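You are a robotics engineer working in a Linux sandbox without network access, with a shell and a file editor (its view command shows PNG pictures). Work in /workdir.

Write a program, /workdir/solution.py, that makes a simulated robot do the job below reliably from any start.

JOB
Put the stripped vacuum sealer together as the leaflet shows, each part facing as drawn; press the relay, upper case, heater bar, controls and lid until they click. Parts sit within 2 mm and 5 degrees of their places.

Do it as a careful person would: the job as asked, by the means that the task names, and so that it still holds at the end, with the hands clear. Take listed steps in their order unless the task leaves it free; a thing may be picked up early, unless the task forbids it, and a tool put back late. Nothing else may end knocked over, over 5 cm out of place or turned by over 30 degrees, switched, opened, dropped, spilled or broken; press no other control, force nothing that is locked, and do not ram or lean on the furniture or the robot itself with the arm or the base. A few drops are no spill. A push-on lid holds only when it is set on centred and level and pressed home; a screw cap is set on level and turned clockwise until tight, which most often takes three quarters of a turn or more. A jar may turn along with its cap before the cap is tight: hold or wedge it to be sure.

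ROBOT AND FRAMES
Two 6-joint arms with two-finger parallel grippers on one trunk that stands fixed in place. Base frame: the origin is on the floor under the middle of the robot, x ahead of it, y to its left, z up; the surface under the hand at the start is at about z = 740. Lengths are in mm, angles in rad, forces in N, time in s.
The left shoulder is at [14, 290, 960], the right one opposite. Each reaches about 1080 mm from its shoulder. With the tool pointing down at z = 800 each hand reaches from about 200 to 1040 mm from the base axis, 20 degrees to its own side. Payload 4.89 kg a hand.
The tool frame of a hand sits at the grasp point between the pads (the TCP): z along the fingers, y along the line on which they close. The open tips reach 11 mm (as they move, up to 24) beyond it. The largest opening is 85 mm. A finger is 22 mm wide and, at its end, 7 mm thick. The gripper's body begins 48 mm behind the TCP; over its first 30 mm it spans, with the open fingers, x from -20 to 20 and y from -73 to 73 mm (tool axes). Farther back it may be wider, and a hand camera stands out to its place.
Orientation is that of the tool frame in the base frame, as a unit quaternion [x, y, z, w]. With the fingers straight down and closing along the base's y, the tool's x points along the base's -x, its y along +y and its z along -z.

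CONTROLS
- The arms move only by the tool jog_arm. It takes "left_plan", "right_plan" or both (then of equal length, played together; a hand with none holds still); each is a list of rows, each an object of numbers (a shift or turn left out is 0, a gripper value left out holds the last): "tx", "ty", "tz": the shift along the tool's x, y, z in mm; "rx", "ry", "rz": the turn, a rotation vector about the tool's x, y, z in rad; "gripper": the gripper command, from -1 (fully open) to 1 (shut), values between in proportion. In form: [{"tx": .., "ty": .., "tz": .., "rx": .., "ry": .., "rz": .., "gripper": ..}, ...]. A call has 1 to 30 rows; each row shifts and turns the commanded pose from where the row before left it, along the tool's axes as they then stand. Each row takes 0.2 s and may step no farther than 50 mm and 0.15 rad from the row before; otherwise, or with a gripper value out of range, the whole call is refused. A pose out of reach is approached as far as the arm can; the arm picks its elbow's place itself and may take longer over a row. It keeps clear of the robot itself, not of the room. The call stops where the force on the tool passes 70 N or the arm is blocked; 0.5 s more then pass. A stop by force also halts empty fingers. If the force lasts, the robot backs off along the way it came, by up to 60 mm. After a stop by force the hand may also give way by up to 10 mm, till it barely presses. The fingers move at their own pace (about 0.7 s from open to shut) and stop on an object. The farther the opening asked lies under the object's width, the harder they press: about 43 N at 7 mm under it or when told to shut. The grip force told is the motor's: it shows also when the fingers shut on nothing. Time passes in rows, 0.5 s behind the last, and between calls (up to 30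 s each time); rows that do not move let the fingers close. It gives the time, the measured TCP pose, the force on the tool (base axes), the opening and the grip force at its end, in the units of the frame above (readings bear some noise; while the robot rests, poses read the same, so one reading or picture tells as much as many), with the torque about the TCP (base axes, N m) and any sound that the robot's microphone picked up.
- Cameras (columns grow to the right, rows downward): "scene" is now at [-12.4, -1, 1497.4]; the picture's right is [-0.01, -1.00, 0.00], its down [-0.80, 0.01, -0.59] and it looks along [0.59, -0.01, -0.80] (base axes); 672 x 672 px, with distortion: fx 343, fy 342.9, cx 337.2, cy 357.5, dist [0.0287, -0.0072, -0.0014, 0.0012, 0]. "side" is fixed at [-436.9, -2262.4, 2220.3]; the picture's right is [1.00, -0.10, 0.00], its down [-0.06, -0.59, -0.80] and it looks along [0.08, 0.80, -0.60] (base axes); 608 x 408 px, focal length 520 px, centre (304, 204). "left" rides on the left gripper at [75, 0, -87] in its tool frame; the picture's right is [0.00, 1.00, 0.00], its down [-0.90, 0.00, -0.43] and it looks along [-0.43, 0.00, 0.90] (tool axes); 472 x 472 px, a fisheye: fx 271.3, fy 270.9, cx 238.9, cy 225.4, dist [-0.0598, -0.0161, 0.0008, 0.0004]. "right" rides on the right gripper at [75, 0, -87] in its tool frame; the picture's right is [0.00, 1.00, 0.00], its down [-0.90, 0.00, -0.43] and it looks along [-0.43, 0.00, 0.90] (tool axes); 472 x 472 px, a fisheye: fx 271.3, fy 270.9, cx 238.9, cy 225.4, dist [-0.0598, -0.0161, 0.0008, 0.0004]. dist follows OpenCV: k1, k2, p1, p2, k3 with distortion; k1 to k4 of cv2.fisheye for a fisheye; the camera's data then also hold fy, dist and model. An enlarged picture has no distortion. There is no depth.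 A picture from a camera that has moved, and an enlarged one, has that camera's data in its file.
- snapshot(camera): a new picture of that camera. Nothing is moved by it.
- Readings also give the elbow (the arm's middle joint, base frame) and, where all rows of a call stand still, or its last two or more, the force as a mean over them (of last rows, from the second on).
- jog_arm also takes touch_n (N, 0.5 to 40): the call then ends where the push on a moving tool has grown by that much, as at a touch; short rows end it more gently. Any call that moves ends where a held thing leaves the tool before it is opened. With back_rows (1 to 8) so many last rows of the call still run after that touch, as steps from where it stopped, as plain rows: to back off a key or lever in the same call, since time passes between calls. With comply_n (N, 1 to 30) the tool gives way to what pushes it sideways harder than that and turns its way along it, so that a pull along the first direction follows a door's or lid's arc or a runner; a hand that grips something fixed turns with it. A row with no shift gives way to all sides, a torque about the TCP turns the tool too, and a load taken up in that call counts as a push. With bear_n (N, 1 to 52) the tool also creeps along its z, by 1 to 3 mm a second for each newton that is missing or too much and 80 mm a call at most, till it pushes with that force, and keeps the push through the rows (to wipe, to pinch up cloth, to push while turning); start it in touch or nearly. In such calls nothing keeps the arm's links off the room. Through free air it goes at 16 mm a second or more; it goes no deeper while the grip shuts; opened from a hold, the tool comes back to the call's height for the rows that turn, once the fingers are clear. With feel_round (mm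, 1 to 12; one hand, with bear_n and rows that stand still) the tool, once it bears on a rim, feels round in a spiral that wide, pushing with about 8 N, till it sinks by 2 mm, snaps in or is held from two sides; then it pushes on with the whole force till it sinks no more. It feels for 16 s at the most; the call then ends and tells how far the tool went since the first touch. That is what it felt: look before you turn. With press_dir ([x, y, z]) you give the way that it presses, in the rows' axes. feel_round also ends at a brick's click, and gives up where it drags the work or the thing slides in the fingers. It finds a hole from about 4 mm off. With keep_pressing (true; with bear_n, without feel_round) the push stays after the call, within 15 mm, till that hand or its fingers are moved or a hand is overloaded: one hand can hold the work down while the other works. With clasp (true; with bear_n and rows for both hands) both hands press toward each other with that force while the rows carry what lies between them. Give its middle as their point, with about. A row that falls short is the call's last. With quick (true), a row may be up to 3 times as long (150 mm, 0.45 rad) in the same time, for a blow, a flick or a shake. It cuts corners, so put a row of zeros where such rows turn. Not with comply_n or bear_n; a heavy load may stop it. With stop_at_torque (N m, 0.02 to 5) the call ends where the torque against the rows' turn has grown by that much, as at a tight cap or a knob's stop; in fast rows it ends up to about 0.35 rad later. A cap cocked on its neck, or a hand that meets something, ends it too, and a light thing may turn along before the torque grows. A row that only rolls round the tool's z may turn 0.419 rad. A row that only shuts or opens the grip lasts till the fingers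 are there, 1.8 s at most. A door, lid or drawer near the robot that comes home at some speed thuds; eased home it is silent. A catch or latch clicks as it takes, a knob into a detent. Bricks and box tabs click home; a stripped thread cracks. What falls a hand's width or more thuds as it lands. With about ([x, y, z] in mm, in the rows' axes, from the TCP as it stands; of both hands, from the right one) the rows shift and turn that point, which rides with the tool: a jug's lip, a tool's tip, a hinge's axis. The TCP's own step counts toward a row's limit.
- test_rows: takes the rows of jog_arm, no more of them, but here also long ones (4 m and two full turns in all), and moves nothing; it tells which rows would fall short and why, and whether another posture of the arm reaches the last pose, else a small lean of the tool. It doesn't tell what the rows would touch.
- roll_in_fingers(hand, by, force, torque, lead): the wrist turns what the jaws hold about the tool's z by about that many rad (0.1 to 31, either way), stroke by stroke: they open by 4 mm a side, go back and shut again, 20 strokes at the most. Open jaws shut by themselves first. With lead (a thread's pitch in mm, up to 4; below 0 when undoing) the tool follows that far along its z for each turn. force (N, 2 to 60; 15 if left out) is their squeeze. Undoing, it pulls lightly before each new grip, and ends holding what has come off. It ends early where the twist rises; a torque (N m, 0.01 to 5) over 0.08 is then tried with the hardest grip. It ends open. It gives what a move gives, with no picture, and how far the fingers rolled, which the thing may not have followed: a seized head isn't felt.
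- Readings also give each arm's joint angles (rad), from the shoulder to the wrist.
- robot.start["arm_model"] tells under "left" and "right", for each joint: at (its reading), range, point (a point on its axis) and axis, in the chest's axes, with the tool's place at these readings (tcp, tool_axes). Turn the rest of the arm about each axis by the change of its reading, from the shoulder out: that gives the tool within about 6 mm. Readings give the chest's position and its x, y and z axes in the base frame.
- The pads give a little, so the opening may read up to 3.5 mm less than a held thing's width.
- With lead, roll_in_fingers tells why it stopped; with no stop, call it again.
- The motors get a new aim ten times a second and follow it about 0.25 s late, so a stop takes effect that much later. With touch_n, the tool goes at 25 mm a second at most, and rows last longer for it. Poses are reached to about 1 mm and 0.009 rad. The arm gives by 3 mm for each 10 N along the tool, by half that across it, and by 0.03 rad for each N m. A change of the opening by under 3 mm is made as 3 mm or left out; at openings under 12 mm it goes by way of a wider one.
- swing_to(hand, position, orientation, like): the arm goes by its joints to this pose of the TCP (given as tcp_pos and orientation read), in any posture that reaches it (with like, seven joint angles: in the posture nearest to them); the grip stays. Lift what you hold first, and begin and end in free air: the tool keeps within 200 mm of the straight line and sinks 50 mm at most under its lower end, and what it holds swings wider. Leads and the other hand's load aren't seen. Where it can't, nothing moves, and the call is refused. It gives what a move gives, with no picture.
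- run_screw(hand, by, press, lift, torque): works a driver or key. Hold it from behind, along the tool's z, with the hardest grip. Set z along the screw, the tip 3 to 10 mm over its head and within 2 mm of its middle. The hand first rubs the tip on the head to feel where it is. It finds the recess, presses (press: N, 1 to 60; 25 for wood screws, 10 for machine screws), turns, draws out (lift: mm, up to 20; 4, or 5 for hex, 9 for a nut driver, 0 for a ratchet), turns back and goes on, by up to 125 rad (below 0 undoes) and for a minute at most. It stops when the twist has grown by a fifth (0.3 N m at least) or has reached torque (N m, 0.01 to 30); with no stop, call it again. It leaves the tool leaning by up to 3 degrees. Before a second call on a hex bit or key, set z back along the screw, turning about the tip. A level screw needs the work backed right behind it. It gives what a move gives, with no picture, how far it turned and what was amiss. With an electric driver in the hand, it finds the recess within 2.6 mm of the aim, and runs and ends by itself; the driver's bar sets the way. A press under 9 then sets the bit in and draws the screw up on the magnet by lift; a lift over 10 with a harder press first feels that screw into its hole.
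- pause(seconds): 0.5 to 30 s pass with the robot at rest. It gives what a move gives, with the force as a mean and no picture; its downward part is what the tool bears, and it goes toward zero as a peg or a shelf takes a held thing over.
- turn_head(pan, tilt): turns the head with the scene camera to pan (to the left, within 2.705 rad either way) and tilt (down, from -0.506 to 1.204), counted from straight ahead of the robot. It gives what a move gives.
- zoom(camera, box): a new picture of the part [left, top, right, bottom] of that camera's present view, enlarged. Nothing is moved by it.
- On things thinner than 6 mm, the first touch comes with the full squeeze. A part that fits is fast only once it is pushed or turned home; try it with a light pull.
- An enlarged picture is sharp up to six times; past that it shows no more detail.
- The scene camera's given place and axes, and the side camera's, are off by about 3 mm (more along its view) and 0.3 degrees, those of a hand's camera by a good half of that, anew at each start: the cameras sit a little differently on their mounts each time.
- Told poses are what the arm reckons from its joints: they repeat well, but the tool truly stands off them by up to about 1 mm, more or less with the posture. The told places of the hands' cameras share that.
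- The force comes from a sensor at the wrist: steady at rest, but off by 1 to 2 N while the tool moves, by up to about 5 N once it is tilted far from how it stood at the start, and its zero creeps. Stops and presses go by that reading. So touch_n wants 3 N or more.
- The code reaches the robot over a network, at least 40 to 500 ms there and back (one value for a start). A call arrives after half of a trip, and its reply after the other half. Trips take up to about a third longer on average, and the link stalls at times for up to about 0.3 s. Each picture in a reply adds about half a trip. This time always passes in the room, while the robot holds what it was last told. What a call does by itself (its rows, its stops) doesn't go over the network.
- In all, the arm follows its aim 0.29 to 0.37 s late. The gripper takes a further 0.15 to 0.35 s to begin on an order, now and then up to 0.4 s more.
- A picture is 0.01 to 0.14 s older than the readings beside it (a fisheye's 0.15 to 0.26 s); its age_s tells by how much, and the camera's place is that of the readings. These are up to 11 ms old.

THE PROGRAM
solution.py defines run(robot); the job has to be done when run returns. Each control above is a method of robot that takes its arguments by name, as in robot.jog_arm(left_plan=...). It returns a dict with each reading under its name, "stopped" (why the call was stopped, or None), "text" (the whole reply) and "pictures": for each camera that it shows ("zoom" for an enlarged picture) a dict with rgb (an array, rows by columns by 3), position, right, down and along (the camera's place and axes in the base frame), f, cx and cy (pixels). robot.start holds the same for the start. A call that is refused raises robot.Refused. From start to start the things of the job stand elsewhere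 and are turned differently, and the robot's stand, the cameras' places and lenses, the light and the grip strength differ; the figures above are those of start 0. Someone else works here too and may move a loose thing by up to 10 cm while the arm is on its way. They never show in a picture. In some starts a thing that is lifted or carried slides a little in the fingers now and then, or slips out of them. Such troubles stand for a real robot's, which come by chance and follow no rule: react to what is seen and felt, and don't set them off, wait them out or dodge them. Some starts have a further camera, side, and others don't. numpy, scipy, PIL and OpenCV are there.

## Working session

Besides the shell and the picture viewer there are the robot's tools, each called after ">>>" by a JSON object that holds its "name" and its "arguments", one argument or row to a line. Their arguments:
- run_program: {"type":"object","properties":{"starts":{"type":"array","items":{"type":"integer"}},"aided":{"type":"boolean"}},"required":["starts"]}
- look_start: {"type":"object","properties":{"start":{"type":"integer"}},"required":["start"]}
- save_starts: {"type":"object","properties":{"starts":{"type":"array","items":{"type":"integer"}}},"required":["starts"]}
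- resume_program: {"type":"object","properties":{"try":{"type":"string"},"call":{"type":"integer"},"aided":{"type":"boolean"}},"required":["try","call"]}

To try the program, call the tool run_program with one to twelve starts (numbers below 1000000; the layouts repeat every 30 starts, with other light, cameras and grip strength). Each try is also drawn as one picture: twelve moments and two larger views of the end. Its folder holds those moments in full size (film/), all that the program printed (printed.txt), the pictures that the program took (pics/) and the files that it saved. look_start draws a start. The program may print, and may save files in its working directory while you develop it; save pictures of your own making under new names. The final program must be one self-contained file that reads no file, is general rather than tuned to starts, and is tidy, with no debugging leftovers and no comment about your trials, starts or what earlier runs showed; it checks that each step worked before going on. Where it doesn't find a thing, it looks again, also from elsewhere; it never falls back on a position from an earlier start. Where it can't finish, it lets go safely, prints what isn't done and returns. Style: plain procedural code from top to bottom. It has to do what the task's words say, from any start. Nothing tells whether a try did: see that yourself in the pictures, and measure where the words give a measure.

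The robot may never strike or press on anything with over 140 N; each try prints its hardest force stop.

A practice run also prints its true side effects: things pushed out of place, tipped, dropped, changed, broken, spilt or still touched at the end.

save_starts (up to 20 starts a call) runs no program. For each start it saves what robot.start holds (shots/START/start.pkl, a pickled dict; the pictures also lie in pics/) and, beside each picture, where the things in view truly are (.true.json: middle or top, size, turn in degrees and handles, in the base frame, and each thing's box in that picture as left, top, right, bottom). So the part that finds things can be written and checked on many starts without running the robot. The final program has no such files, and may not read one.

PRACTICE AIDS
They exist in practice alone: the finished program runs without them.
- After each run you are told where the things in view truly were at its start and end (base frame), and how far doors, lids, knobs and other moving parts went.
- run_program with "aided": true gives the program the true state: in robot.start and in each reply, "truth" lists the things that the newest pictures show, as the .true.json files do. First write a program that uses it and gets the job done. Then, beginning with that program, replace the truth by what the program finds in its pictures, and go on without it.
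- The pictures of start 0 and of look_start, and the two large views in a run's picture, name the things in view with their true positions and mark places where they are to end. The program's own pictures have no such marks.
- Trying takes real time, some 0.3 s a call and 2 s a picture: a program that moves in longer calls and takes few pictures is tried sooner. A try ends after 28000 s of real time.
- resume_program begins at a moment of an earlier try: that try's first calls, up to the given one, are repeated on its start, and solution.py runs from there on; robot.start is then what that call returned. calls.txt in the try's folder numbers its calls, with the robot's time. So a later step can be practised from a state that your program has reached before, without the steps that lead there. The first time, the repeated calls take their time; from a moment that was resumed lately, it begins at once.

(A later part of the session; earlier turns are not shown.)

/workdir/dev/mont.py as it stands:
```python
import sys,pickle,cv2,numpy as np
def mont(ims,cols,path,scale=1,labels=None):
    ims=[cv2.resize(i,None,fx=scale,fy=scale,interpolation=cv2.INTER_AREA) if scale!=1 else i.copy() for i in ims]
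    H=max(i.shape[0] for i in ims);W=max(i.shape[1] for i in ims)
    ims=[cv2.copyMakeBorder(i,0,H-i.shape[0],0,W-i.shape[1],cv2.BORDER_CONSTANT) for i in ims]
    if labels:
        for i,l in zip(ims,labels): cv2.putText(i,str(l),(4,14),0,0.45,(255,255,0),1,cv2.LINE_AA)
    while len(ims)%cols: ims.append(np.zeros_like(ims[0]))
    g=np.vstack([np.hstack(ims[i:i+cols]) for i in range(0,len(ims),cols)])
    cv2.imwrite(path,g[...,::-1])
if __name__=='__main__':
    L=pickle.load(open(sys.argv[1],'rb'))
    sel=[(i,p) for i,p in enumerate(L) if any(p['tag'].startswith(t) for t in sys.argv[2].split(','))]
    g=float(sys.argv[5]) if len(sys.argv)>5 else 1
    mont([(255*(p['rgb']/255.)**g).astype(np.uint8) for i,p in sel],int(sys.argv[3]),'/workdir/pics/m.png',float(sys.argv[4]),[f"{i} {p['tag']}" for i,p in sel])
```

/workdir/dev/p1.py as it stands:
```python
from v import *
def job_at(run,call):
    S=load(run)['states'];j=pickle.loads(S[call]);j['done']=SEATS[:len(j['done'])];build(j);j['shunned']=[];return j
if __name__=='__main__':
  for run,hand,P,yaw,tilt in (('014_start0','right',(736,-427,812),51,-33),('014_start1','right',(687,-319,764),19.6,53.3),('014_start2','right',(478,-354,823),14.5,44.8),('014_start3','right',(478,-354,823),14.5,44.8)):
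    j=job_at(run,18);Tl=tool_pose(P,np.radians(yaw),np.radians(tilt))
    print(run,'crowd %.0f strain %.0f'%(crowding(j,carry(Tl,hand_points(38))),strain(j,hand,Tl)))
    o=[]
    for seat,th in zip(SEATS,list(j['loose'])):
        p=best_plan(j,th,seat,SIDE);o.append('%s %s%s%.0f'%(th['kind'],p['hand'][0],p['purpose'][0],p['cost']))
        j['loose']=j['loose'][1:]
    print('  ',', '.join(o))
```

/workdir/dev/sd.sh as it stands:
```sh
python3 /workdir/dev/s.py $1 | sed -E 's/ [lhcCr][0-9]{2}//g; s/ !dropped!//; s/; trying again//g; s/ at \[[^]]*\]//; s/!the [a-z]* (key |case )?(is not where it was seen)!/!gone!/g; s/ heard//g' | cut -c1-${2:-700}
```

>>> {"name": "run_program", "arguments": {
  "starts": [0,2,4,8],
  "aided": true
}}

```text
start 0: the program ran to its end; ended at 1251 s after 457 calls; force stops 0; side effects: none; picture: runs/024_start0/film.png
truly, at the start (base frame, mm): lower case middle [542.0, -50.0, 754.0], turned -173.0 degrees; transformer middle [463.0, -365.0, 759.0], turned -179.0 degrees; small pump middle [618.0, -453.0, 757.0], turned -41.0 degrees; air valve middle [508.0, -288.0, 757.0], turned -26.0 degrees; air filter middle [579.0, -276.0, 750.0], turned 5.0 degrees; air pipe middle [823.0, -459.0, 748.0], turned 33.0 degrees; control board middle [760.0, -324.0, 748.0], turned -89.0 degrees; drip tray middle [644.0, 440.0, 747.0], turned 27.0 degrees; oblong gasket middle [779.0, 247.0, 746.0], turned 173.0 degrees; relay middle [700.0, -324.0, 747.0], turned 82.0 degrees; upper case middle [796.0, -44.0, 766.0], turned -89.0 degrees; heater bar middle [632.0, 316.0, 746.0], turned -6.0 degrees; lid catch middle [665.0, -286.0, 746.0], turned 93.0 degrees; lid catch middle [745.0, -414.0, 746.0], turned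 51.0 degrees; green key top middle [894.0, -340.0, 747.0], turned 78.0 degrees; orange key top middle [886.0, -403.0, 747.0], turned 154.0 degrees
truly, at the end (base frame, mm): lower case middle [542.0, -50.0, 754.0], turned -173.0 degrees; transformer middle [639.0, -78.0, 765.0], turned -172.0 degrees; small pump middle [547.0, -89.0, 763.0], turned -173.0 degrees; air valve middle [457.0, -100.0, 763.0], turned 7.0 degrees; air filter middle [440.0, -37.0, 756.0], turned 7.0 degrees; air pipe middle [488.0, -97.0, 781.0], turned 7.0 degrees; control board middle [591.0, -18.0, 759.0], turned 7.0 degrees; drip tray middle [644.0, 440.0, 747.0], turned 27.0 degrees; oblong gasket middle [779.0, 247.0, 746.0], turned 173.0 degrees; relay middle [491.0, -31.0, 756.0], turned 7.0 degrees; upper case middle [762.0, -30.0, 776.0], turned -109.0 degrees; heater bar middle [632.0, 316.0, 746.0], turned -6.0 degrees; lid catch middle [665.0, -286.0, 746.0], turned 93.0 degrees; lid catch middle [745.0, -414.0, 746.0], turned 51.0 degrees; green key top middle [894.0, -340.0, 747.0], turned 78.0 degrees; orange key top middle [886.0, -403.0, 747.0], turned 154.0 degrees
Not fitted: upper case, tray, heater, gasket, knob, catch, catch, blue key, orange key, green key, display, lid

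start 2: the program ran to its end; ended at 1609 s after 743 calls; force stops 0; side effects: none; picture: runs/024_start2/film.png
truly, at the start (base frame, mm): lower case middle [578.0, 135.0, 754.0], turned -90.0 degrees; transformer middle [505.0, -67.0, 759.0], turned -108.0 degrees; small pump middle [806.0, -247.0, 757.0], turned 164.0 degrees; air valve middle [591.0, -266.0, 757.0], turned -100.0 degrees; air filter middle [816.0, -172.0, 750.0], turned 21.0 degrees; air pipe middle [754.0, -65.0, 748.0], turned -67.0 degrees; control board middle [466.0, -135.0, 748.0], turned 4.0 degrees; drip tray middle [510.0, 572.0, 747.0], turned 46.0 degrees; oblong gasket middle [466.0, 448.0, 746.0], turned 169.0 degrees; relay middle [653.0, -221.0, 747.0], turned -178.0 degrees; upper case middle [739.0, 151.0, 766.0], turned -89.0 degrees; heater bar middle [751.0, 517.0, 746.0], turned -13.0 degrees; lid catch middle [693.0, -184.0, 746.0], turned -144.0 degrees; lid catch middle [457.0, -359.0, 746.0], turned -166.0 degrees; green key top middle [604.0, -166.0, 747.0], turned 109.0 degrees; orange key top middle [446.0, -235.0, 747.0], turned 41.0 degrees
truly, at the end (base frame, mm): lower case middle [578.0, 134.0, 754.0], turned -90.0 degrees; transformer middle [618.0, 228.0, 765.0], turned -89.0 degrees; small pump middle [619.0, 134.0, 763.0], turned -90.0 degrees; air valve middle [619.0, 44.0, 763.0], turned -90.0 degrees; air filter middle [553.0, 35.0, 756.0], turned 10.0 degrees; air pipe middle [619.0, 74.0, 781.0], turned -91.0 degrees; control board middle [553.0, 186.0, 759.0], turned -90.0 degrees; drip tray middle [557.0, 134.0, 781.0], turned 90.0 degrees; oblong gasket middle [558.0, 135.0, 784.0], turned 90.0 degrees; relay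 middle [553.0, 86.0, 756.0], turned 90.0 degrees; upper case middle [578.0, 134.0, 786.0], turned -90.0 degrees; heater bar middle [523.0, 134.0, 780.0], turned -90.0 degrees; lid catch middle [693.0, -184.0, 746.0], turned -144.0 degrees; lid catch middle [457.0, -359.0, 746.0], turned -166.0 degrees; green key top middle [604.0, -166.0, 747.0], turned 109.0 degrees; orange key top middle [446.0, -235.0, 747.0], turned 41.0 degrees
Not fitted: knob, catch, catch, blue key, orange key, green key, display, lid

start 4: the program ran to its end; ended at 2267 s after 1006 calls; force stops 0; side effects: none; picture: runs/024_start4/film.png
truly, at the start (base frame, mm): lower case middle [519.0, -16.0, 754.0], turned -91.0 degrees; transformer middle [399.0, -158.0, 759.0], turned 114.0 degrees; small pump middle [620.0, -322.0, 757.0], turned -23.0 degrees; air valve middle [338.0, -229.0, 757.0], turned -135.0 degrees; air filter middle [751.0, -340.0, 750.0], turned -89.0 degrees; air pipe middle [625.0, -235.0, 748.0], turned -66.0 degrees; control board middle [859.0, -340.0, 748.0], turned -18.0 degrees; drip tray middle [612.0, 338.0, 747.0], turned 0.0 degrees; oblong gasket middle [596.0, 291.0, 746.0], turned 3.0 degrees; relay middle [511.0, -256.0, 747.0], turned -151.0 degrees; upper case middle [692.0, 2.0, 766.0], turned -91.0 degrees; heater bar middle [506.0, 435.0, 746.0], turned -18.0 degrees; lid catch middle [433.0, -287.0, 746.0], turned 64.0 degrees; lid catch middle [520.0, -199.0, 746.0], turned -24.0 degrees; green key top middle [558.0, -434.0, 747.0], turned -14.0 degrees; orange key top middle [606.0, -384.0, 747.0], turned -177.0 degrees
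truly, at the end (base frame, mm): lower case middle [519.0, -16.0, 754.0], turned -92.0 degrees; transformer middle [561.0, 76.0, 765.0], turned 88.0 degrees; small pump middle [559.0, -17.0, 763.0], turned -91.0 degrees; air valve middle [556.0, -107.0, 763.0], turned -92.0 degrees; air filter middle [491.0, -116.0, 756.0], turned -88.0 degrees; air pipe middle [556.0, -77.0, 781.0], turned -92.0 degrees; control board middle [496.0, 36.0, 759.0], turned 88.0 degrees; drip tray middle [498.0, -15.0, 781.0], turned 88.0 degrees; oblong gasket middle [498.0, -16.0, 784.0], turned -92.0 degrees; relay middle [493.0, -63.0, 756.0], turned -91.0 degrees; upper case middle [519.0, -16.0, 786.0], turned -92.0 degrees; heater bar middle [464.0, -14.0, 780.0], turned -92.0 degrees; lid catch middle [433.0, -287.0, 746.0], turned 64.0 degrees; lid catch middle [520.0, -199.0, 746.0], turned -24.0 degrees; green key top middle [558.0, -434.0, 747.0], turned -14.0 degrees; orange key top middle [606.0, -384.0, 747.0], turned -177.0 degrees
Not fitted: knob, catch, catch, blue key, orange key, green key, display, lid

start 8: the program ran to its end; ended at 1600 s after 712 calls; force stops 0; side effects: none; picture: runs/024_start8/film.png
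truly, at the start (base frame, mm): lower case middle [512.0, 51.0, 754.0], turned 31.0 degrees; transformer middle [630.0, -194.0, 759.0], turned 19.0 degrees; small pump middle [741.0, -320.0, 757.0], turned 16.0 degrees; air valve middle [736.0, -152.0, 757.0], turned -128.0 degrees; air filter middle [540.0, -113.0, 750.0], turned -178.0 degrees; air pipe middle [730.0, -221.0, 748.0], turned 95.0 degrees; control board middle [609.0, -300.0, 748.0], turned 180.0 degrees; drip tray middle [717.0, 391.0, 747.0], turned -3.0 degrees; oblong gasket middle [720.0, 504.0, 746.0], turned -177.0 degrees; relay middle [817.0, -351.0, 747.0], turned -28.0 degrees; upper case middle [793.0, 35.0, 766.0], turned -90.0 degrees; heater bar middle [759.0, 436.0, 746.0], turned -4.0 degrees; lid catch middle [905.0, -216.0, 746.0], turned 18.0 degrees; lid catch middle [966.0, -227.0, 746.0], turned -177.0 degrees; green key top middle [775.0, -166.0, 747.0], turned 113.0 degrees; orange key top middle [923.0, -289.0, 747.0], turned -6.0 degrees
truly, at the end (base frame, mm): lower case middle [511.0, 50.0, 754.0], turned 31.0 degrees; transformer middle [410.0, 36.0, 765.0], turned 32.0 degrees; small pump middle [490.0, 84.0, 763.0], turned 31.0 degrees; air valve middle [567.0, 131.0, 763.0], turned -148.0 degrees; air filter middle [609.0, 81.0, 756.0], turned -173.0 degrees; air pipe middle [541.0, 115.0, 781.0], turned 32.0 degrees; control board middle [479.0, 2.0, 759.0], turned -149.0 degrees; drip tray middle [540.0, 64.0, 789.0], turned 29.0 degrees; oblong gasket middle [720.0, 504.0, 746.0], turned -177.0 degrees; relay middle [564.0, 54.0, 756.0], turned 32.0 degrees; upper case middle [511.0, 50.0, 786.0], turned 31.0 degrees; heater bar middle [759.0, 436.0,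 746.0], turned -4.0 degrees; lid catch middle [905.0, -216.0, 746.0], turned 18.0 degrees; lid catch middle [966.0, -227.0, 746.0], turned -177.0 degrees; green key top middle [775.0, -166.0, 747.0], turned 113.0 degrees; orange key top middle [923.0, -289.0, 747.0], turned -6.0 degrees
Not fitted: tray, heater, gasket, knob, catch, catch, blue key, orange key, green key, display, lid
```

```bash
cd /workdir; bash dev/sd.sh 024 900 | grep -E '^#|!|end'
```

```text
# 024_start0
board@186: s41 !the fingers missed the board! s57 !the board lies elsewhere! Prs16 s61 Prs16 T >13.5 >0.1 [-0.4]
upper case@224: s36 !? all in place True! s57 T !DROP table! s43 SURVEY Prf42 s36 Prf42 !the upper case was not between the fingers! s50 !the upper case lies elsewhere! Plf44 s36 Plf44 !the upper case was not between the fingers! s50 SURVEY Prf50 s38 Prf50 !the upper case was not between the fingers! s25 !the upper case lies elsewhere! Plf51 s18 !the upper case lies elsewhere! Prf53 s36 !the upper case lies elsewhere! Plf56 s45 Plf56 !the upper case was not between the fingers! s47 SURVEY no  upper case s13 !the upper case lies elsewhere! Prf2010 s23 !the upper case lies elsewhere! Plf2445 s41 !the upper case lies elsewhere! Prf3102 s44 Prf2892 !the upper case was not between the fingers! s78 SURVEY no  upper case s15 !the upper case lies elsewhere! Plf4952 s19 !the upper case lies elsewhere! Prf6010 !the right hand cannot get there! Plf6016 !the left hand cannot get there! Prf6052 !the 
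end 1249 s real, 457 calls, 83 views
# 024_start2
upper case@206: s66 T !DROP table! s50 SURVEY Plf42 s53 Plf42 T s46 !? all in place True! s64 T >13.9 >0.8 SNAP >-0.6
tray@288: s85 T !DROP table! s75 SURVEY s83 T >1.4 >0.2 [-0.5] [-0.6]
heater@352: s49 T THUD !DROP table! s56 SURVEY s51 T >13.2 >1.6 >1.5 SNAP [-0.5]
gasket@411: s54 T !DROP table! s55 SURVEY Plf41 s58 Plf41 T s58 T >0.2 >-0.3 [-1.1] [-1.2]
knob@496: s52 T !DROP case! s32 SURVEY Plf182 s27 s18 k1.90 Plf591 !the left hand was stopped on its way! Plf643 s27 s20 k3.60 Plf1098 !the left hand was stopped on its way! Plf1170 s28 s27 k0.50 Plf862 !the left hand was stopped on its way! Plf874 s23 k1.00 Plf984 !the left hand was stopped on its way! Plf1056 s29 s16 k4.60 Plf1432 !the left hand was stopped on its way! Plf1465 s27 s23 k0.60 Plf1962 !the left hand was stopped on its way! Plf2034 s25 k1.30 Plf2069 !the left hand was stopped on its way! Plf2116 s26 s18 k2.90 Plf1843 !the left hand was stopped on its way! Plf1856 s24 s16 Plf1903 !the left hand was stopped on its way! Plf1975 s27 s16 k2.80 Plf1875 !the left hand was stopped on its way! Plf1931 s24 k0.90 Plf2156 !the left hand was stopped on its way! Plf2227 s26 s19 k2.60 Plf2005 !the left hand was stopped on its way! Plf2053 s27 s20 k2.30 Plf2288 !the left hand was stopped 
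end 1278 s real, 743 calls, 177 views
# 024_start4
upper case@200: s59 T !DROP table! s72 SURVEY Prf43 s56 T >13.4 >1.0 SNAP >-0.2
tray@253: s70 T !DROP table! s70 SURVEY Plf363 s60 Plf40 T s63 Plt0 T Plt0 T s61 Plt1 T Plt0 T s49 Plt1 T Plt0 T s61 Plt1 T Plt0 !the fingers missed the tray! Plt36 s01 !gone! s74 SURVEY Plf70 s60 T >1.6 >0.1 [0.3] [0.3]
heater@469: Plf44 s52 Plf44 T s50 T !DROP table! s41 SURVEY s52 Plf70 T s35 Plt0 T Plt1 T s57 Plt1 T Plt0 T s57 T >12.7 >1.6 >1.6 SNAP [0.4]
gasket@623: s34 T !DROP table! s67 SURVEY s73 T >1.6 >1.5 >-0.9 [3.5] [-0.1] !the gasket is not home! Prf155 T s54 T >1.1 >-0.4 [-0.5] [-0.6]
knob@736: s67 s60 T !DROP case! s30 SURVEY Plf1616 s21 s19 k4.40 k6.50 Plf2328 !the left hand was stopped on its way! Prf2330 s29 s20 Prf2571 !the right hand was stopped on its way! Prf2589 s29 s17 k3.70 Prt1858 !the right hand was stopped on its way! Plt1928 s21 !the knob lies elsewhere! Prf2803 s26 s20 k11.00 Prt2386 !the right hand was stopped on its way! Prt2458 s28 !the knob lies elsewhere! Prf2644 s25 s20 k0.50 Prf2033 !the right hand was stopped on its way! Plf2049 s28 !the knob lies elsewhere! Prt2716 s27 !the knob lies elsewhere! Prf2322 s29 s21 k3.00 Prt3019 !the right hand was stopped on its way! Plt3060 s23 !the knob lies elsewhere! Plf2601 s25 s11 k4.60 Plt2615 !the left hand was stopped on its way! Prt2494 s22 !the knob lies elsewhere! Plf3063 s25 s20 k2.80 Plt2880 !the left hand was stopped on its way! Prt2799 !the left hand did not reach its aim! Prt2835 s28 !the knob lie
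end 1619 s real, 1006 calls, 228 views
# 024_start8
pump@51: s48 T !the right hand was stopped on its way! s52 SURVEY Prf40 s52 Prf40 T Prt0 s38 Prt0 T Prt0 T s48 T >10.6 >0.3 [-0.7]
upper case@283: s45 !? all in place True! s71 T !DROP table! s50 SURVEY Prf42 s63 Prf42 T s46 !? all in place True! s69 T >12.7 >1.5 SNAP >-3.4
tray@375: s74 T !DROP case! s43 SURVEY Plf193 s42 Plf180 !the tray was not between the fingers! s39 !the tray lies elsewhere! Prf46 s43 Prf198 !the right hand was stopped on its way! Plf204 s37 Plf186 !the left hand was stopped on its way! Prf200 s45 Prf205 !the right hand was stopped on its way! Plf209 s44 Plf207 !the left hand was stopped on its way! Prf216 s45 Prf219 !the right hand was stopped on its way! Plf223 s39 Plf224 !the left hand was stopped on its way! Plf236 s34 Plf222 !the left hand was stopped on its way! Plf237 s33 Plf230 !the tray was not between the fingers! s41 SURVEY Plf134 s45 Plf250 !the left hand was stopped on its way! Prf277 s44 Prf278 !the right hand was stopped on its way! Prf298 s48 Prf302 !the right hand was stopped on its way! Prf315 s43 Prf316 !the right hand was stopped on its way! Plf317 s43 Plf313 !the tray was not between the fingers! s38 Plf360 s38 Pl
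end 1336 s real, 712 calls, 137 views
```

```bash
cd /workdir; awk '/== upper case/{f=1} f' runs/024_start0/log.txt | cut -c1-260 | sed -n '1,75p'; python3 dev/v.py 024_start0 | tr ' ' '\n' | grep -n -i 'case' | tr '\n' ' '
```

```text
== upper case (call 224, 344 s real)
   #226 t448 r n17  -> [541.6 -50.9 934.6] y97.0 t-0.7 F[0.2, -0.1, -1.7] w70.4/0 
     sightings v52 ['0.36', '0.22', '0.21', '0.19', '0.16', '0.13']
     best v53 locate built m0.62 d[0.1 -0.1 0.0 | 0.0 -0.0 -0.0]
     best v53 locate built m0.62 d[2.7 1.7 0.0 | 0.0 -0.0 2.7]
  located lower case [541.8 -49.0 740.0 | -0.0 0.0 -172.9] [541.8  -48.96 765.  ]
     best v53 refit_case built m0.62 d[-0.0 0.1 0.0 | 0.0 -0.0 0.0]
  HITCH? all in place True
  plan 2.9 right 51 65 seat
   #231 t462 r n11  -> [837.9 -42.6 896. ] y91.5 t-0.8 F[-0.1, -0.6, -0.5] w70.4/0 
     sightings v55 ['0.57', '0.46', '0.30', '0.24', '0.22', '0.20']
     best v56 locate upper case m0.81 d[-0.0 -0.0 0.0 | 0.0 -0.0 -0.0]
     best v56 locate upper case m0.81 d[-0.7 -0.1 0.0 | 0.0 -0.0 0.3]
  located upper case [796.0 -44.3 740.0 | 0.0 0.0 -88.9] [796.04 -44.28 766.  ]
  plan 2.9 right 51 65 seat
   #236 t472 r n6  -> [837.  -42.5 826.1] y91.0 t-0.8 F[1.1, -0.3, -0.5] w65.7/0 
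   #237 t475 r n13 {'touch_n': 8} -> [837.4 -42.4 785.4] y91.0 t-0.8 F[0.1, -0.1, -0.9] w65.7/0 
   #238 t477 r n1  -> [837.4 -42.5 785.5] y91.0 t-0.8 F[1.1, -0.3, -0.5] w50.8/40 
     best v58 close_on upper case m0.79 d[-0.1 -0.3 0.0 | -0.0 -0.0 0.0]
  held [1.9 40.6 45.5 | -180.0 0.8 -0.0] vs plan [1.3 0.1 -0.3 | 0.0 0.8 -0.0]
   #242 t481 r n8  -> [685.5 -12.5 848.1] y49.3 t-1.1 F[0.2, 0.2, -1.2] w60.5/0 
 HITCH DROP table at [686. -12. 848.]
   #243 t482 r n2  -> [685.5 -13.6 917.6] y49.4 t-1.0 F[0.2, -0.1, -1.1] w60.5/0 
   #244 t484 r n1  -> [685.5 -13.4 917.9] y49.4 t-1.0 F[0.4, -0.1, -1.1] w0.0/30 
 HITCH dropped
   #245 t486 r n1  -> [685.5 -13.4 918. ] y49.4 t-1.0 F[0.5, -0.3, -1.6] w0.0/31 
   #247 t489 l n13  -> [ 469.7  329.5 1219.7] y-0.0 t0.0 F[1.1, -0.5, -0.8] w70.4/0 
   #249 t495 r n16  -> [ 468.1 -329.2 1220.2] y-0.1 t0.2 F[0.1, 0.1, -1.2] w70.1/0 
     sightings v60 ['0.43', '0.42', '0.35', '0.33', '0.32', '0.32'] [720.2 -13.8 756.3 | -12.4 0.4 -110.8] [([722.0, -17.0, 787.0], -109.0, 20)]
 survey ('high',) lower case 0.43 [542. -49.]; upper case 0.35 [725. -16.]; tray 0.84 [641. 440.]; heater 0.73 [630. 316.]; gasket 0.59 [779. 249.]; knob 0.53 [ 636. -231.]; catch 0.62 [ 668. -287.]; catch 0.49 [ 749. -415.]; blue key 0.57 [ 537. -217.]; orang
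  plan 42.3 right 51 65 fetch
   #259 t532 l n13  -> [ 419.5  659.8 1029.5] y-0.0 t-0.0 F[1.7, -1.2, -0.2] w70.4/0 
   #261 t536 r n16  -> [764.4 -30.9 910.6] y69.0 t0.1 F[-0.3, -1.0, -1.2] w70.1/0 
     sightings v61 ['0.36', '0.27', '0.27', '0.25', '0.25', '0.23'] [715.2 -15.3 757.5 | -14.7 -1.5 -108.6] [([722.0, -17.0, 787.0], -109.0, 20)]
   #263 t553 r n4  -> [806.  -48.2 920.5] y69.0 t0.1 F[-0.1, -0.1, -1.2] w70.1/0 
     best v61 ranked upper case m0.53 d[-0.8 -0.9 -4.5 | 2.7 2.3 1.1]
     best v61 ranked upper case m0.81 d[0.6 0.3 5.8 | 3.1 4.6 -0.5]
     best v61 ranked upper case m0.71 d[0.9 -0.9 -0.3 | 7.7 9.4 -1.0]
     best v61 ranked upper case m0.81 d[-1.4 -1.1 7.8 | 4.6 8.7 2.4]
     best v61 ranked upper case m0.60 d[4.5 -2.3 7.2 | 1.8 -3.3 -2.6]
     best v61 ranked upper case m0.58 d[-0.2 0.2 -5.0 | 5.4 9.4 0.8]
     best v61 ranked upper case m0.42 d[0.0 0.1 0.4 | 0.2 0.1 -0.1]
     best v61 ranked upper case m0.52 d[-1.9 -1.0 6.9 | -2.5 4.9 0.7]
     best v61 ranked upper case m0.49 d[0.7 0.7 3.8 | -4.5 1.8 -0.3]
     best v61 ranked upper case m0.44 d[0.2 -0.7 -0.8 | 1.2 -2.6 1.1]
  triangulated [713.8 -13.6 764.0 | -20.0 0.0 -109.2] [722.24 -16.55 788.46]
  located upper case [722.2 -16.6 762.5 | 0.0 0.0 -109.2] [722.24 -16.55 788.46]
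  plan 42.3 right 51 65 fetch
   #266 t569 r n6  -> [760.7 -29.2 854.6] y70.6 t0.0 F[0.4, -0.7, -1.1] w65.1/0 
   #267 t573 r n13 {'touch_n': 8} -> [760.6 -30.2 813.7] y70.6 t0.0 F[0.4, 0.0, -0.8] w65.1/0 
     borne 0.9
   #269 t578 r n7 {'touch_n': 4} -> [760.7 -30.2 807.8] y70.6 t0.0 F[0.8, 0.4, -1.0] w65.1/0 
   #270 t580 r n1  -> [760.3 -29.7 810.1] y70.6 t-0.0 F[-0.4, 0.3, 0.7] w31.3/3 stopped in row 1 (right hand): the held thing left the tool; the commanded pose is now the measured one
   #271 t581 r n1  -> [760.4 -29.7 809.9] y70.6 t0.0 F[0.6, -0.3, -1.0] w65.1/0 
 HITCH the upper case was not between the fingers
   #272 t583 r n2  -> [760.5 -29.7 889.8] y70.6 t0.0 F[0.0, -0.1, -1.3] w65.1/0 
   #274 t588 r n20  -> [ 418.  -659.  1029.4] y-0.2 t0.0 F[0.0, -0.6, -1.2] w70.4/0 
   #276 t594 l n20  -> [653.8  11.9 960. ] y-0.0 t0.0 F[2.0, -1.1, 0.0] w70.4/0 
     sightings v63 ['0.50', '0.50', '0.42', '0.39', '0.39', '0.37'] [727.1 -21.9 750.9 | -15.2 -0.4 -108.5] [([730.0, -19.0, 787.0], -110.0, 20)]
 HITCH the upper case lies elsewhere
   #278 t620 l n1  -> [653.8  12.1 959.9] y-0.0 t0.0 F[2.1, -1.3, -0.1] w70.4/0 
  plan 44.2 left 51 65 fetch
   #280 t626 l n19  -> [771.9 -37.1 906.3] y-108.3 t0.3 F[0.4, -0.7, -0.2] w70.4/0 
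     sightings v64 ['0.36', '0.34', '0.30', '0.26', '0.23', '0.23'] [722.9 -19.5 755.8 | -13.9 -0.3 -108.4] [([730.0, -19.0, 787.0], -110.0, 20)]
   #282 t643 l n4  -> [729.1 -22.8 915.9] y-108.3 t0.3 F[1.5, -0.8, 0.5] w70.4/0 
     best v64 ranked upper case m0.52 d[-2.5 2.5 0.7 | 0.8 5.4 -0.0]
     best v64 ranked upper case m0.77 d[1.2 1.7 7.1 | 1.9 4.5 -1.0]
     best v64 ranked upper case m0.77 d[4.7 -1.9 5.3 | 2.1 8.4 2.2]
     best v64 ranked upper case m0.71 d[-1.3 0.5 1.7 | -2.2 13.0 0.1]
     best v64 ranked upper case m0.71 d[1.7 0.3 1.9 | -0.8 12.7 2.1]
     best v64 ranked upper case m0.58 d[0.0 -1.5 -5.6 | 0.2 8.4 2.2]
     best v64 ranked upper case m0.52 d[1.6 4.4 13.7 | 3.8 4.7 -0.6]
     best v64 ranked upper case m0.47 d[1.6 -1.2 8.5 | 0.3 -0.1 -1.5]
     best v64 ranked upper case m0.33 d[2.0 3.5 5.1 | 4.4 -1.6 -0.8]
     best v64 ranked upper case m0.47 d[0.3 1.5 -1.7 | -2.7 2.8 0.3]
54:case 56:case 58:case 60:case 62:case 64:case 66:case 68:case 70:case 72:case 74:case 76:case 78:case 80:case 82:case 84:case 86:case 88:case 90:case 92:case 94:case 96:case 98:case 100:case 102:case 104:case 106:case 108:case 110:case 112:case 114:case 
```

```bash
cd /workdir; for d in runs/0*; do [ -f $d/log.txt ] && awk -v d=$(basename $d) '/^==/{k=$2" "$3} /held thing left/{print d, k, substr($0,1,140)}' $d/log.txt; done | sed 's/(call//' | cut -c1-170 | grep -v "n1 " | head -70
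```

```text
016_start6 transformer     #70 t164 r n13  -> [ 539.5 -129.   832.6] y8.3 t0.2 F[-0.3, 0.4, 0.3] w26.0/0 stopped in row 9 (right hand): the held thing left the tool
016_start7 heater     #275 t617 l n16  -> [646.  503.4 857. ] y-44.7 t0.0 F[-0.3, 0.9, -0.1] w0.0/29 stopped in row 5 (left hand): the held thing left the tool
016_start8 pump     #51 t112 r n15  -> [ 720.7 -247.3  833.5] y19.0 t-0.0 F[0.2, -0.1, -0.2] w17.7/0 stopped in row 4 (right hand): the held thing left the t
017_start9 pump     #237 t612 l n7  -> [588.7  -6.1 841.9] y88.9 t0.1 F[-1.0, -0.4, -0.1] w14.5/0 stopped in row 7 (left hand): the held thing left the tool;
020_start7 pump     #52 t131 l n28  -> [526.6 179.7 833.8] y-21.8 t0.1 F[-0.2, 0.0, -0.3] w17.1/0 stopped in row 25 (left hand): the held thing left the tool
020_start7 pump     #77 t214 l n17  -> [440.9 380.1 830.1] y13.9 t-1.8 F[-0.3, 0.2, -0.3] w14.1/0 stopped in row 16 (left hand): the held thing left the tool
020_start7 pump     #103 t292 l n14 {'touch_n': 6} -> [527.9 208.9 797.3] y-6.7 t0.0 F[-0.1, -0.1, 0.1] w18.0/0 stopped in row 13 (left hand): the held thing
024_start8 pump     #62 t116 r n15  -> [ 674.2 -172.3  833.4] y22.0 t0.0 F[-0.2, 0.0, 0.0] w17.7/0 stopped in row 6 (right hand): the held thing left the too
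```

```bash
cd /workdir; for r in 2 4; do python3 dev/v.py 024_start$r | tr ' ' '\n' | grep -i 'knob' | head -12 | tr '\n' ' '; echo; done; python3 dev/v.py 024_start8 | tr ' ' '\n' | grep -i 'tray' | head -12 | tr '\n' ' '; awk '/== knob/{f=1} f' runs/024_start2/log.txt | grep -v 'ranked' | cut -c1-220 | sed -n '8,42p'
```

```text
115:locate:knob 116:locate:knob 117:close_on:knob 118:survey:knob 119:locate:knob 120:locate:knob 121:locate:knob 122:locate:knob 123:locate:knob 124:locate:knob 125:locate:knob 126:locate:knob 
170:locate:knob 171:locate:knob 172:locate:knob 173:locate:knob 174:close_on:knob 175:survey:knob 176:locate:knob 177:locate:knob 178:locate:knob 179:locate:knob 180:locate:knob 181:locate:knob 
84:locate:tray 85:locate:tray 86:locate:tray 87:close_on:tray 88:close_on:tray 89:survey:tray 90:locate:tray 91:triangulate:tray 92:locate:tray 93:locate:tray 94:triangulate:tray 95:locate:tray    #502 t1088 l n6  -> [614.7 -41.  811. ] y-75.5 t-0.1 F[-0.1, -0.2, 0.6] w38.4/0 
   #503 t1091 l n13 {'touch_n': 8} -> [614.9 -41.5 768.1] y-75.5 t-0.1 F[0.4, -0.2, 0.3] w38.1/0 
   #504 t1093 l n1  -> [614.9 -41.5 768.2] y-75.5 t-0.1 F[0.2, -0.6, 0.7] w24.0/28 
     best v117 close_on knob m0.67 d[-0.1 0.7 0.0 | 0.0 0.0 0.2]
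  held [0.9 0.1 28.2 | 179.9 -0.0 -90.2] vs plan [0.9 0.1 0.3 | -0.0 0.1 -0.2]
   #507 t1096 l n7  -> [619.4 153.6 852.6] y-70.0 t-0.3 F[0.3, 0.1, 0.1] w32.8/0 
 HITCH DROP case at [619. 154. 853.]
   #508 t1098 l n2  -> [619.2 153.  922.2] y-70.0 t-0.1 F[0.4, 0.0, 0.1] w32.8/0 
   #509 t1100 l n1  -> [619.3 153.  922.3] y-70.0 t-0.1 F[0.3, -0.5, -0.1] w0.0/25 
 HITCH dropped
   #510 t1101 l n1  -> [619.3 153.  922.3] y-70.0 t-0.1 F[0.3, -0.4, -0.1] w0.0/26 
   #512 t1106 l n16  -> [ 470.4  330.4 1220.3] y0.2 t-0.0 F[0.0, -0.3, -0.1] w70.4/0 
   #514 t1110 r n13  -> [ 470.1 -332.1 1223.3] y-0.2 t-0.1 F[-0.3, -0.3, -0.1] w70.7/0 
   #515 t1112 r n3  -> [ 470.2 -330.1 1220.2] y-0.1 t-0.1 F[-0.1, -0.1, 0.0] w70.7/0 
     sightings v118 ['0.32', '0.30', '0.30', '0.29', '0.28', '0.28'] [843.6 314.9 752.0 | 90.0 -0.0 9.8] []
 survey ('high',) lower case 0.54 [578. 134.]; knob 0.20 [845. 308.]; catch 0.61 [ 692. -181.]; catch 0.53 [ 454. -356.]; blue key 0.63 [679. -23.]; orange key 0.82 [ 444. -233.]; green key 0.81 [ 603. -164.]; display 0.
  plan 182.3 left 24.0 38.0 fetch
   #525 t1130 r n13  -> [ 419.7 -658.3 1025.9] y-0.2 t-0.1 F[0.1, 0.2, 0.4] w70.7/0 
   #526 t1131 r n3  -> [ 419.6 -660.  1030.3] y-0.2 t-0.1 F[-0.1, 0.0, 0.0] w70.7/0 
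   #528 t1136 l n18  -> [831.5 382.5 822.6] y100.0 t0.1 F[0.3, -0.2, 0.4] w70.0/0 
     sightings v119 ['0.27', '0.27', '0.26', '0.25', '0.22', '0.17'] [848.1 297.1 752.0 | 90.0 0.0 -177.2] []
     best v120 locate knob m0.40 d[0.3 -0.1 0.0 | 0.0 0.0 -0.3]
     best v120 locate knob m0.36 d[0.2 -0.1 -0.0 | -0.0 0.0 1.0]
     best v120 locate knob m0.41 d[0.1 0.9 0.0 | 0.0 0.0 1.5]
  located knob [847.7 312.1 752.0 | 90.0 0.0 2.6] [848.   305.14 752.  ]
   #531 t1140 l n3  -> [834.3 378.5 822.9] y100.0 t0.1 F[-0.2, 0.1, 0.2] w70.0/0 
     sightings v121 ['0.18', '0.17', '0.14', '0.13', '0.12', '0.12'] [851.6 297.5 752.0 | 90.0 -0.0 -174.7] []
     best v122 locate knob m0.27 d[-3.1 3.0 0.0 | 0.0 0.0 -8.4]
     best v122 locate knob m0.36 d[-0.2 -0.1 0.0 | 0.0 0.0 0.6]
     best v122 locate knob m0.36 d[-0.1 -1.4 0.0 | 0.0 0.0 12.9]
  located knob [835.9 298.4 752.0 | 90.0 -0.0 95.0] [842.89 299.01 752.  ]
     cuts 1.90
  plan 590.8 left 14.0 21.0 fetch
   #536 t1151 l n32  -> [842.8 314.7 908. ] y-84.9 t-40.0 F[-1.1, -0.4, 1.8] w20.7/0 
   #537 t1158 l n37 {'touch_n': 8} -> [841.8 314.9 804.7] y-84.9 t-40.0 F[-0.8, -0.8, 1.1] w20.7/0 TOUCH 29 
```

```bash
cd /workdir; python3 dev/v.py 024_start2 118r 1 1; cp pics/m.png pics/m1.png; python3 dev/v.py 024_start4 175r 1 1; cp pics/m.png pics/m2.png; python3 dev/v.py 024_start8 90r,91 2 1.2; python3 -c "
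import cv2
for n in ('m1','m2','m'): print(cv2.imread('/workdir/pics/%s.png'%n).shape)"
```

```text
(917, 2597, 3)
(924, 2606, 3)
(566, 1132, 3)
```

```bash
cd /workdir; python3 -c "
import cv2,numpy as np
a=cv2.imread('pics/m1.png');b=cv2.imread('pics/m2.png')
cv2.imwrite('pics/m3.png',np.vstack([a[150:800,600:1800],b[150:800,600:1800]]))"
```

```text
(no output)
```

View /workdir/pics/m3.png

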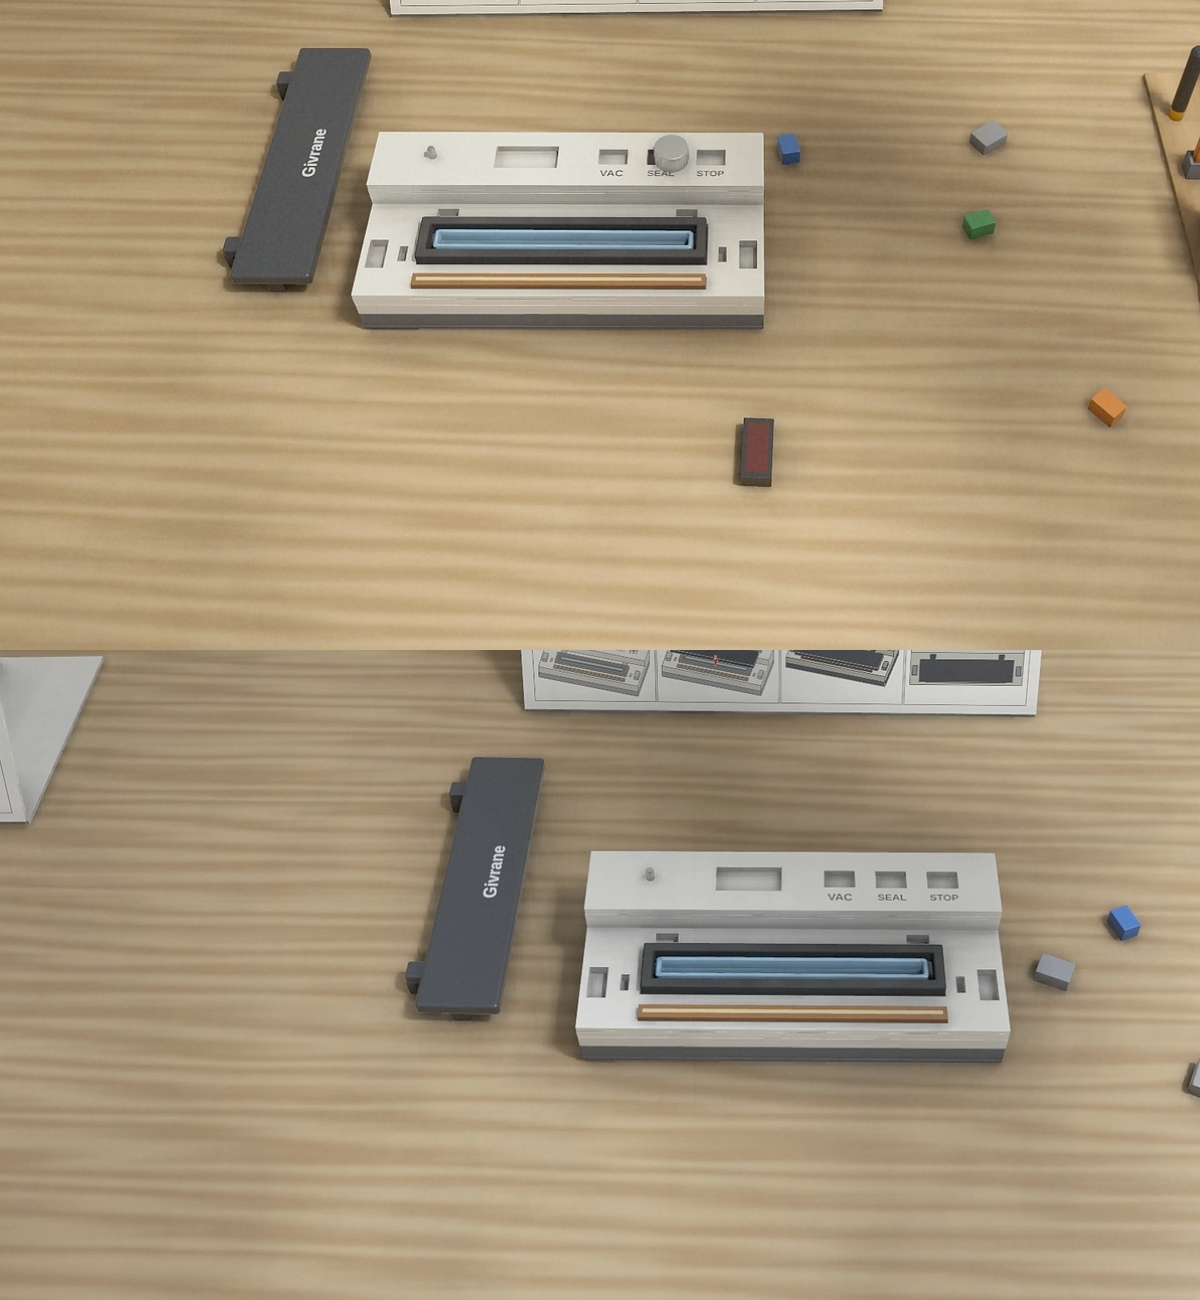

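View /workdir/pics/m.png

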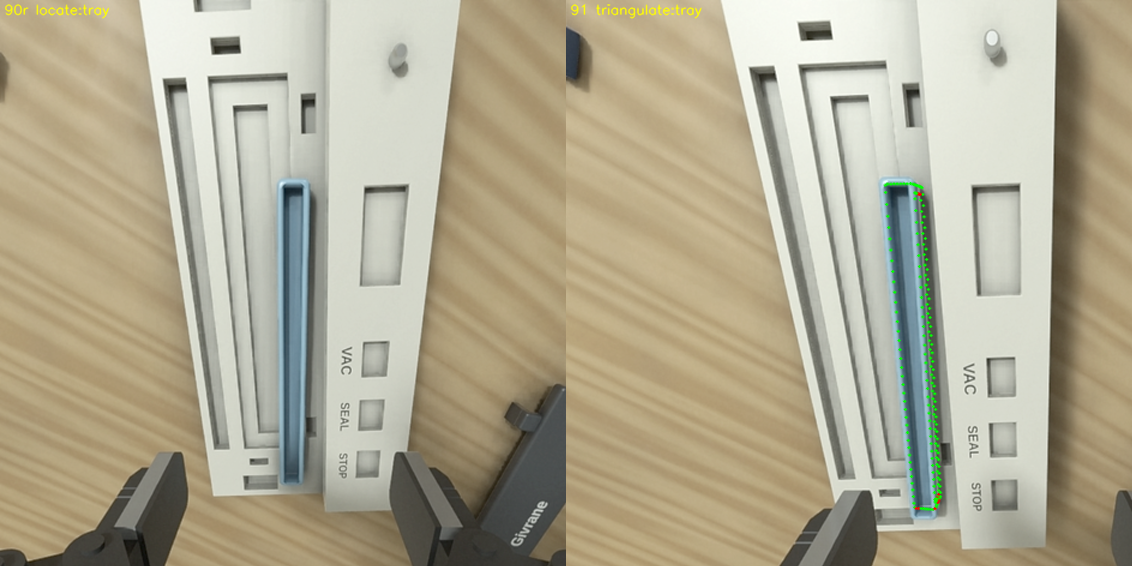

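```bash
cd /workdir; python3 -c "
import cv2,numpy as np
a=cv2.imread('pics/m1.png');b=cv2.imread('pics/m2.png')
cv2.imwrite('pics/m3.png',cv2.resize(np.vstack([a[:900,:2590],b[:900,:2590]]),None,fx=.6,fy=.6,interpolation=cv2.INTER_AREA))"; awk '/== knob/{f=1} f' runs/024_start4/log.txt | grep -E 'DROP|survey|sightings' | cut -c1-200 | head -6; cat dev/a1.py; cat dev/lib.py
```

```text
     sightings v170 ['0.67']
     sightings v172 ['0.60']
 HITCH DROP case at [579.  -6. 851.]
     sightings v175 ['0.30', '0.29', '0.28', '0.27', '0.24', '0.23'] [797.2 91.4 752.0 | 90.0 0.0 177.6] []
 survey ('high',) lower case 0.39 [518. -15.]; knob 0.19 [798.  98.]; catch 0.69 [ 522. -201.]; catch 0.58 [ 436. -290.]; blue key 0.68 [ 565. -256.]; orange key 0.88 [ 612. -387.]; green key 0.77 [ 5
     sightings v176 ['0.21', '0.17', '0.17', '0.16', '0.16', '0.16'] [804.0 98.6 752.0 | 90.0 0.0 -28.5] []
# any-side locate on stored views
import lib
from p1 import *
G_=lib.__dict__
for d in sorted(glob.glob(f'/workdir/runs/{sys.argv[1]}*')):
    run=d.split('/')[-1];L=load(run);V=L['views'];out=[]
    for e in V:
        if not e['tag'].startswith('locate') or not e['fits'] or not V[e['id']-1]['tag'].startswith('locate') or V[e['id']-1]['fits']: continue
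        nm,f0,ref,m,who=max(e['fits'],key=lambda f:f[3])
        if nm=='built' or (len(sys.argv)>2 and nm not in sys.argv[2].split(',')): continue
        call=max(c for c in L['states'] if c<=e['call']);j=job_at(run,call);j['refuted']=[]
        if not j['case_sighted']: j['case']['pose']=max(V[6]['fits'],key=lambda f:f[3])[2]
        vs=[view_of(V[e['id']-1]),view_of(e)]+([view_of(V[e['id']+1])] if is_long(MODELS[nm]) else [])
        G_['look']=lambda *a:vs.pop(0)
        G_['fingers']=lambda *a:(hand_model(e['width']),e['tool'])
        G_['study']=lambda *a:list(vs)
        th=[t for t in j['loose'] if t['kind']==nm][0];th.update(pose=ref,strayed=True)
        for t in j['loose']:
            if t is not th and t['kind']==nm: t['pose']=None
        t0=time.time();keep={}
        _s=lib.__dict__.setdefault('_s0',sightings)
        def sg(*a):
            r=_s(*a);keep['r']=r;return r
        G_['sightings']=sg
        try:
            v=locate(j,e['hand'],th,45,True)
            same=np.abs(np.ptp(box_corners(MODELS[nm],th['pose'])-0,axis=0)-np.ptp(box_corners(MODELS[nm],ref),axis=0)).max()<1.5
            dot=th['pose'][:3,2]@ref[:3,2]
            r=keep['r'];alt=[x for x,f in r if f[:3,2]@r[0][1][:3,2]<.7]
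            out.append('%s %s%.0f/%.0f%s'%(nm.split()[0],'' if dot>.9 else '!FLIP ' if ref[2,2]>.9 and th['pose'][2,2]<-.9 else '!side ' if same else '!WRONG ',100*r[0][0],100*max(alt+[0]),'(%.0fs)'%(time.time()-t0) if time.time()-t0>6 else ''))
        except Hitch as h: out.append('!!'+str(h))
    print(run,', '.join(out),flush=True)
import sys,pickle,json,time,glob,os
os.environ['OMP_NUM_THREADS']=os.environ['OPENBLAS_NUM_THREADS']='1'
sys.path.insert(0,'/workdir/dev')
for _f in sorted(glob.glob('/workdir/src/*.py')): exec(compile(open(_f).read(),_f,'exec'))
from mont import mont
np.set_printoptions(precision=2,suppress=True,linewidth=200)
NM={'lower case':'lower case','upper case':'upper case','transformer':'transformer','small pump':'pump','air valve':'valve','air filter':'filter','air pipe':'pipe','control board':'board','drip tray':'tray','oblong gasket':'gasket','relay':'relay','heater bar':'heater','lid catch':'catch','green key top':'green key','orange key top':'orange key'}
def true_pose(t):
    m=MODELS[NM[t['name']]];R=spin((0,0,np.radians(t['yaw'])))
    if t['tilt']>45: R=R@(spin((np.pi/2,0,0)) if t['name']=='relay' else spin((0,np.pi/2,0)))
    return pose((*t['centre'][:2],740))@resting(m,spin_of(R))
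def draw(view,items,others=(),gam=0.7,s=1,im=None):
    if im is None:
        im=(255*(view['rgb']/255.)**gam).astype('u1')
        if s!=1: im=cv2.resize(im,None,fx=s,fy=s,interpolation=cv2.INTER_CUBIC)
    for model,frame in items:
        seen,pts,px,n=edges_in(view,model,frame,others)
        if len(px):
            o,m=match(view,px,n,1.5)
            for p,k in zip(px,m):
                cv2.circle(im,tuple(int(round(x)) for x in ((p+.5)*s-.5)*16),14,(0,255,0) if k>.4 else (255,0,0),-1,cv2.LINE_AA,4)
    return im
```

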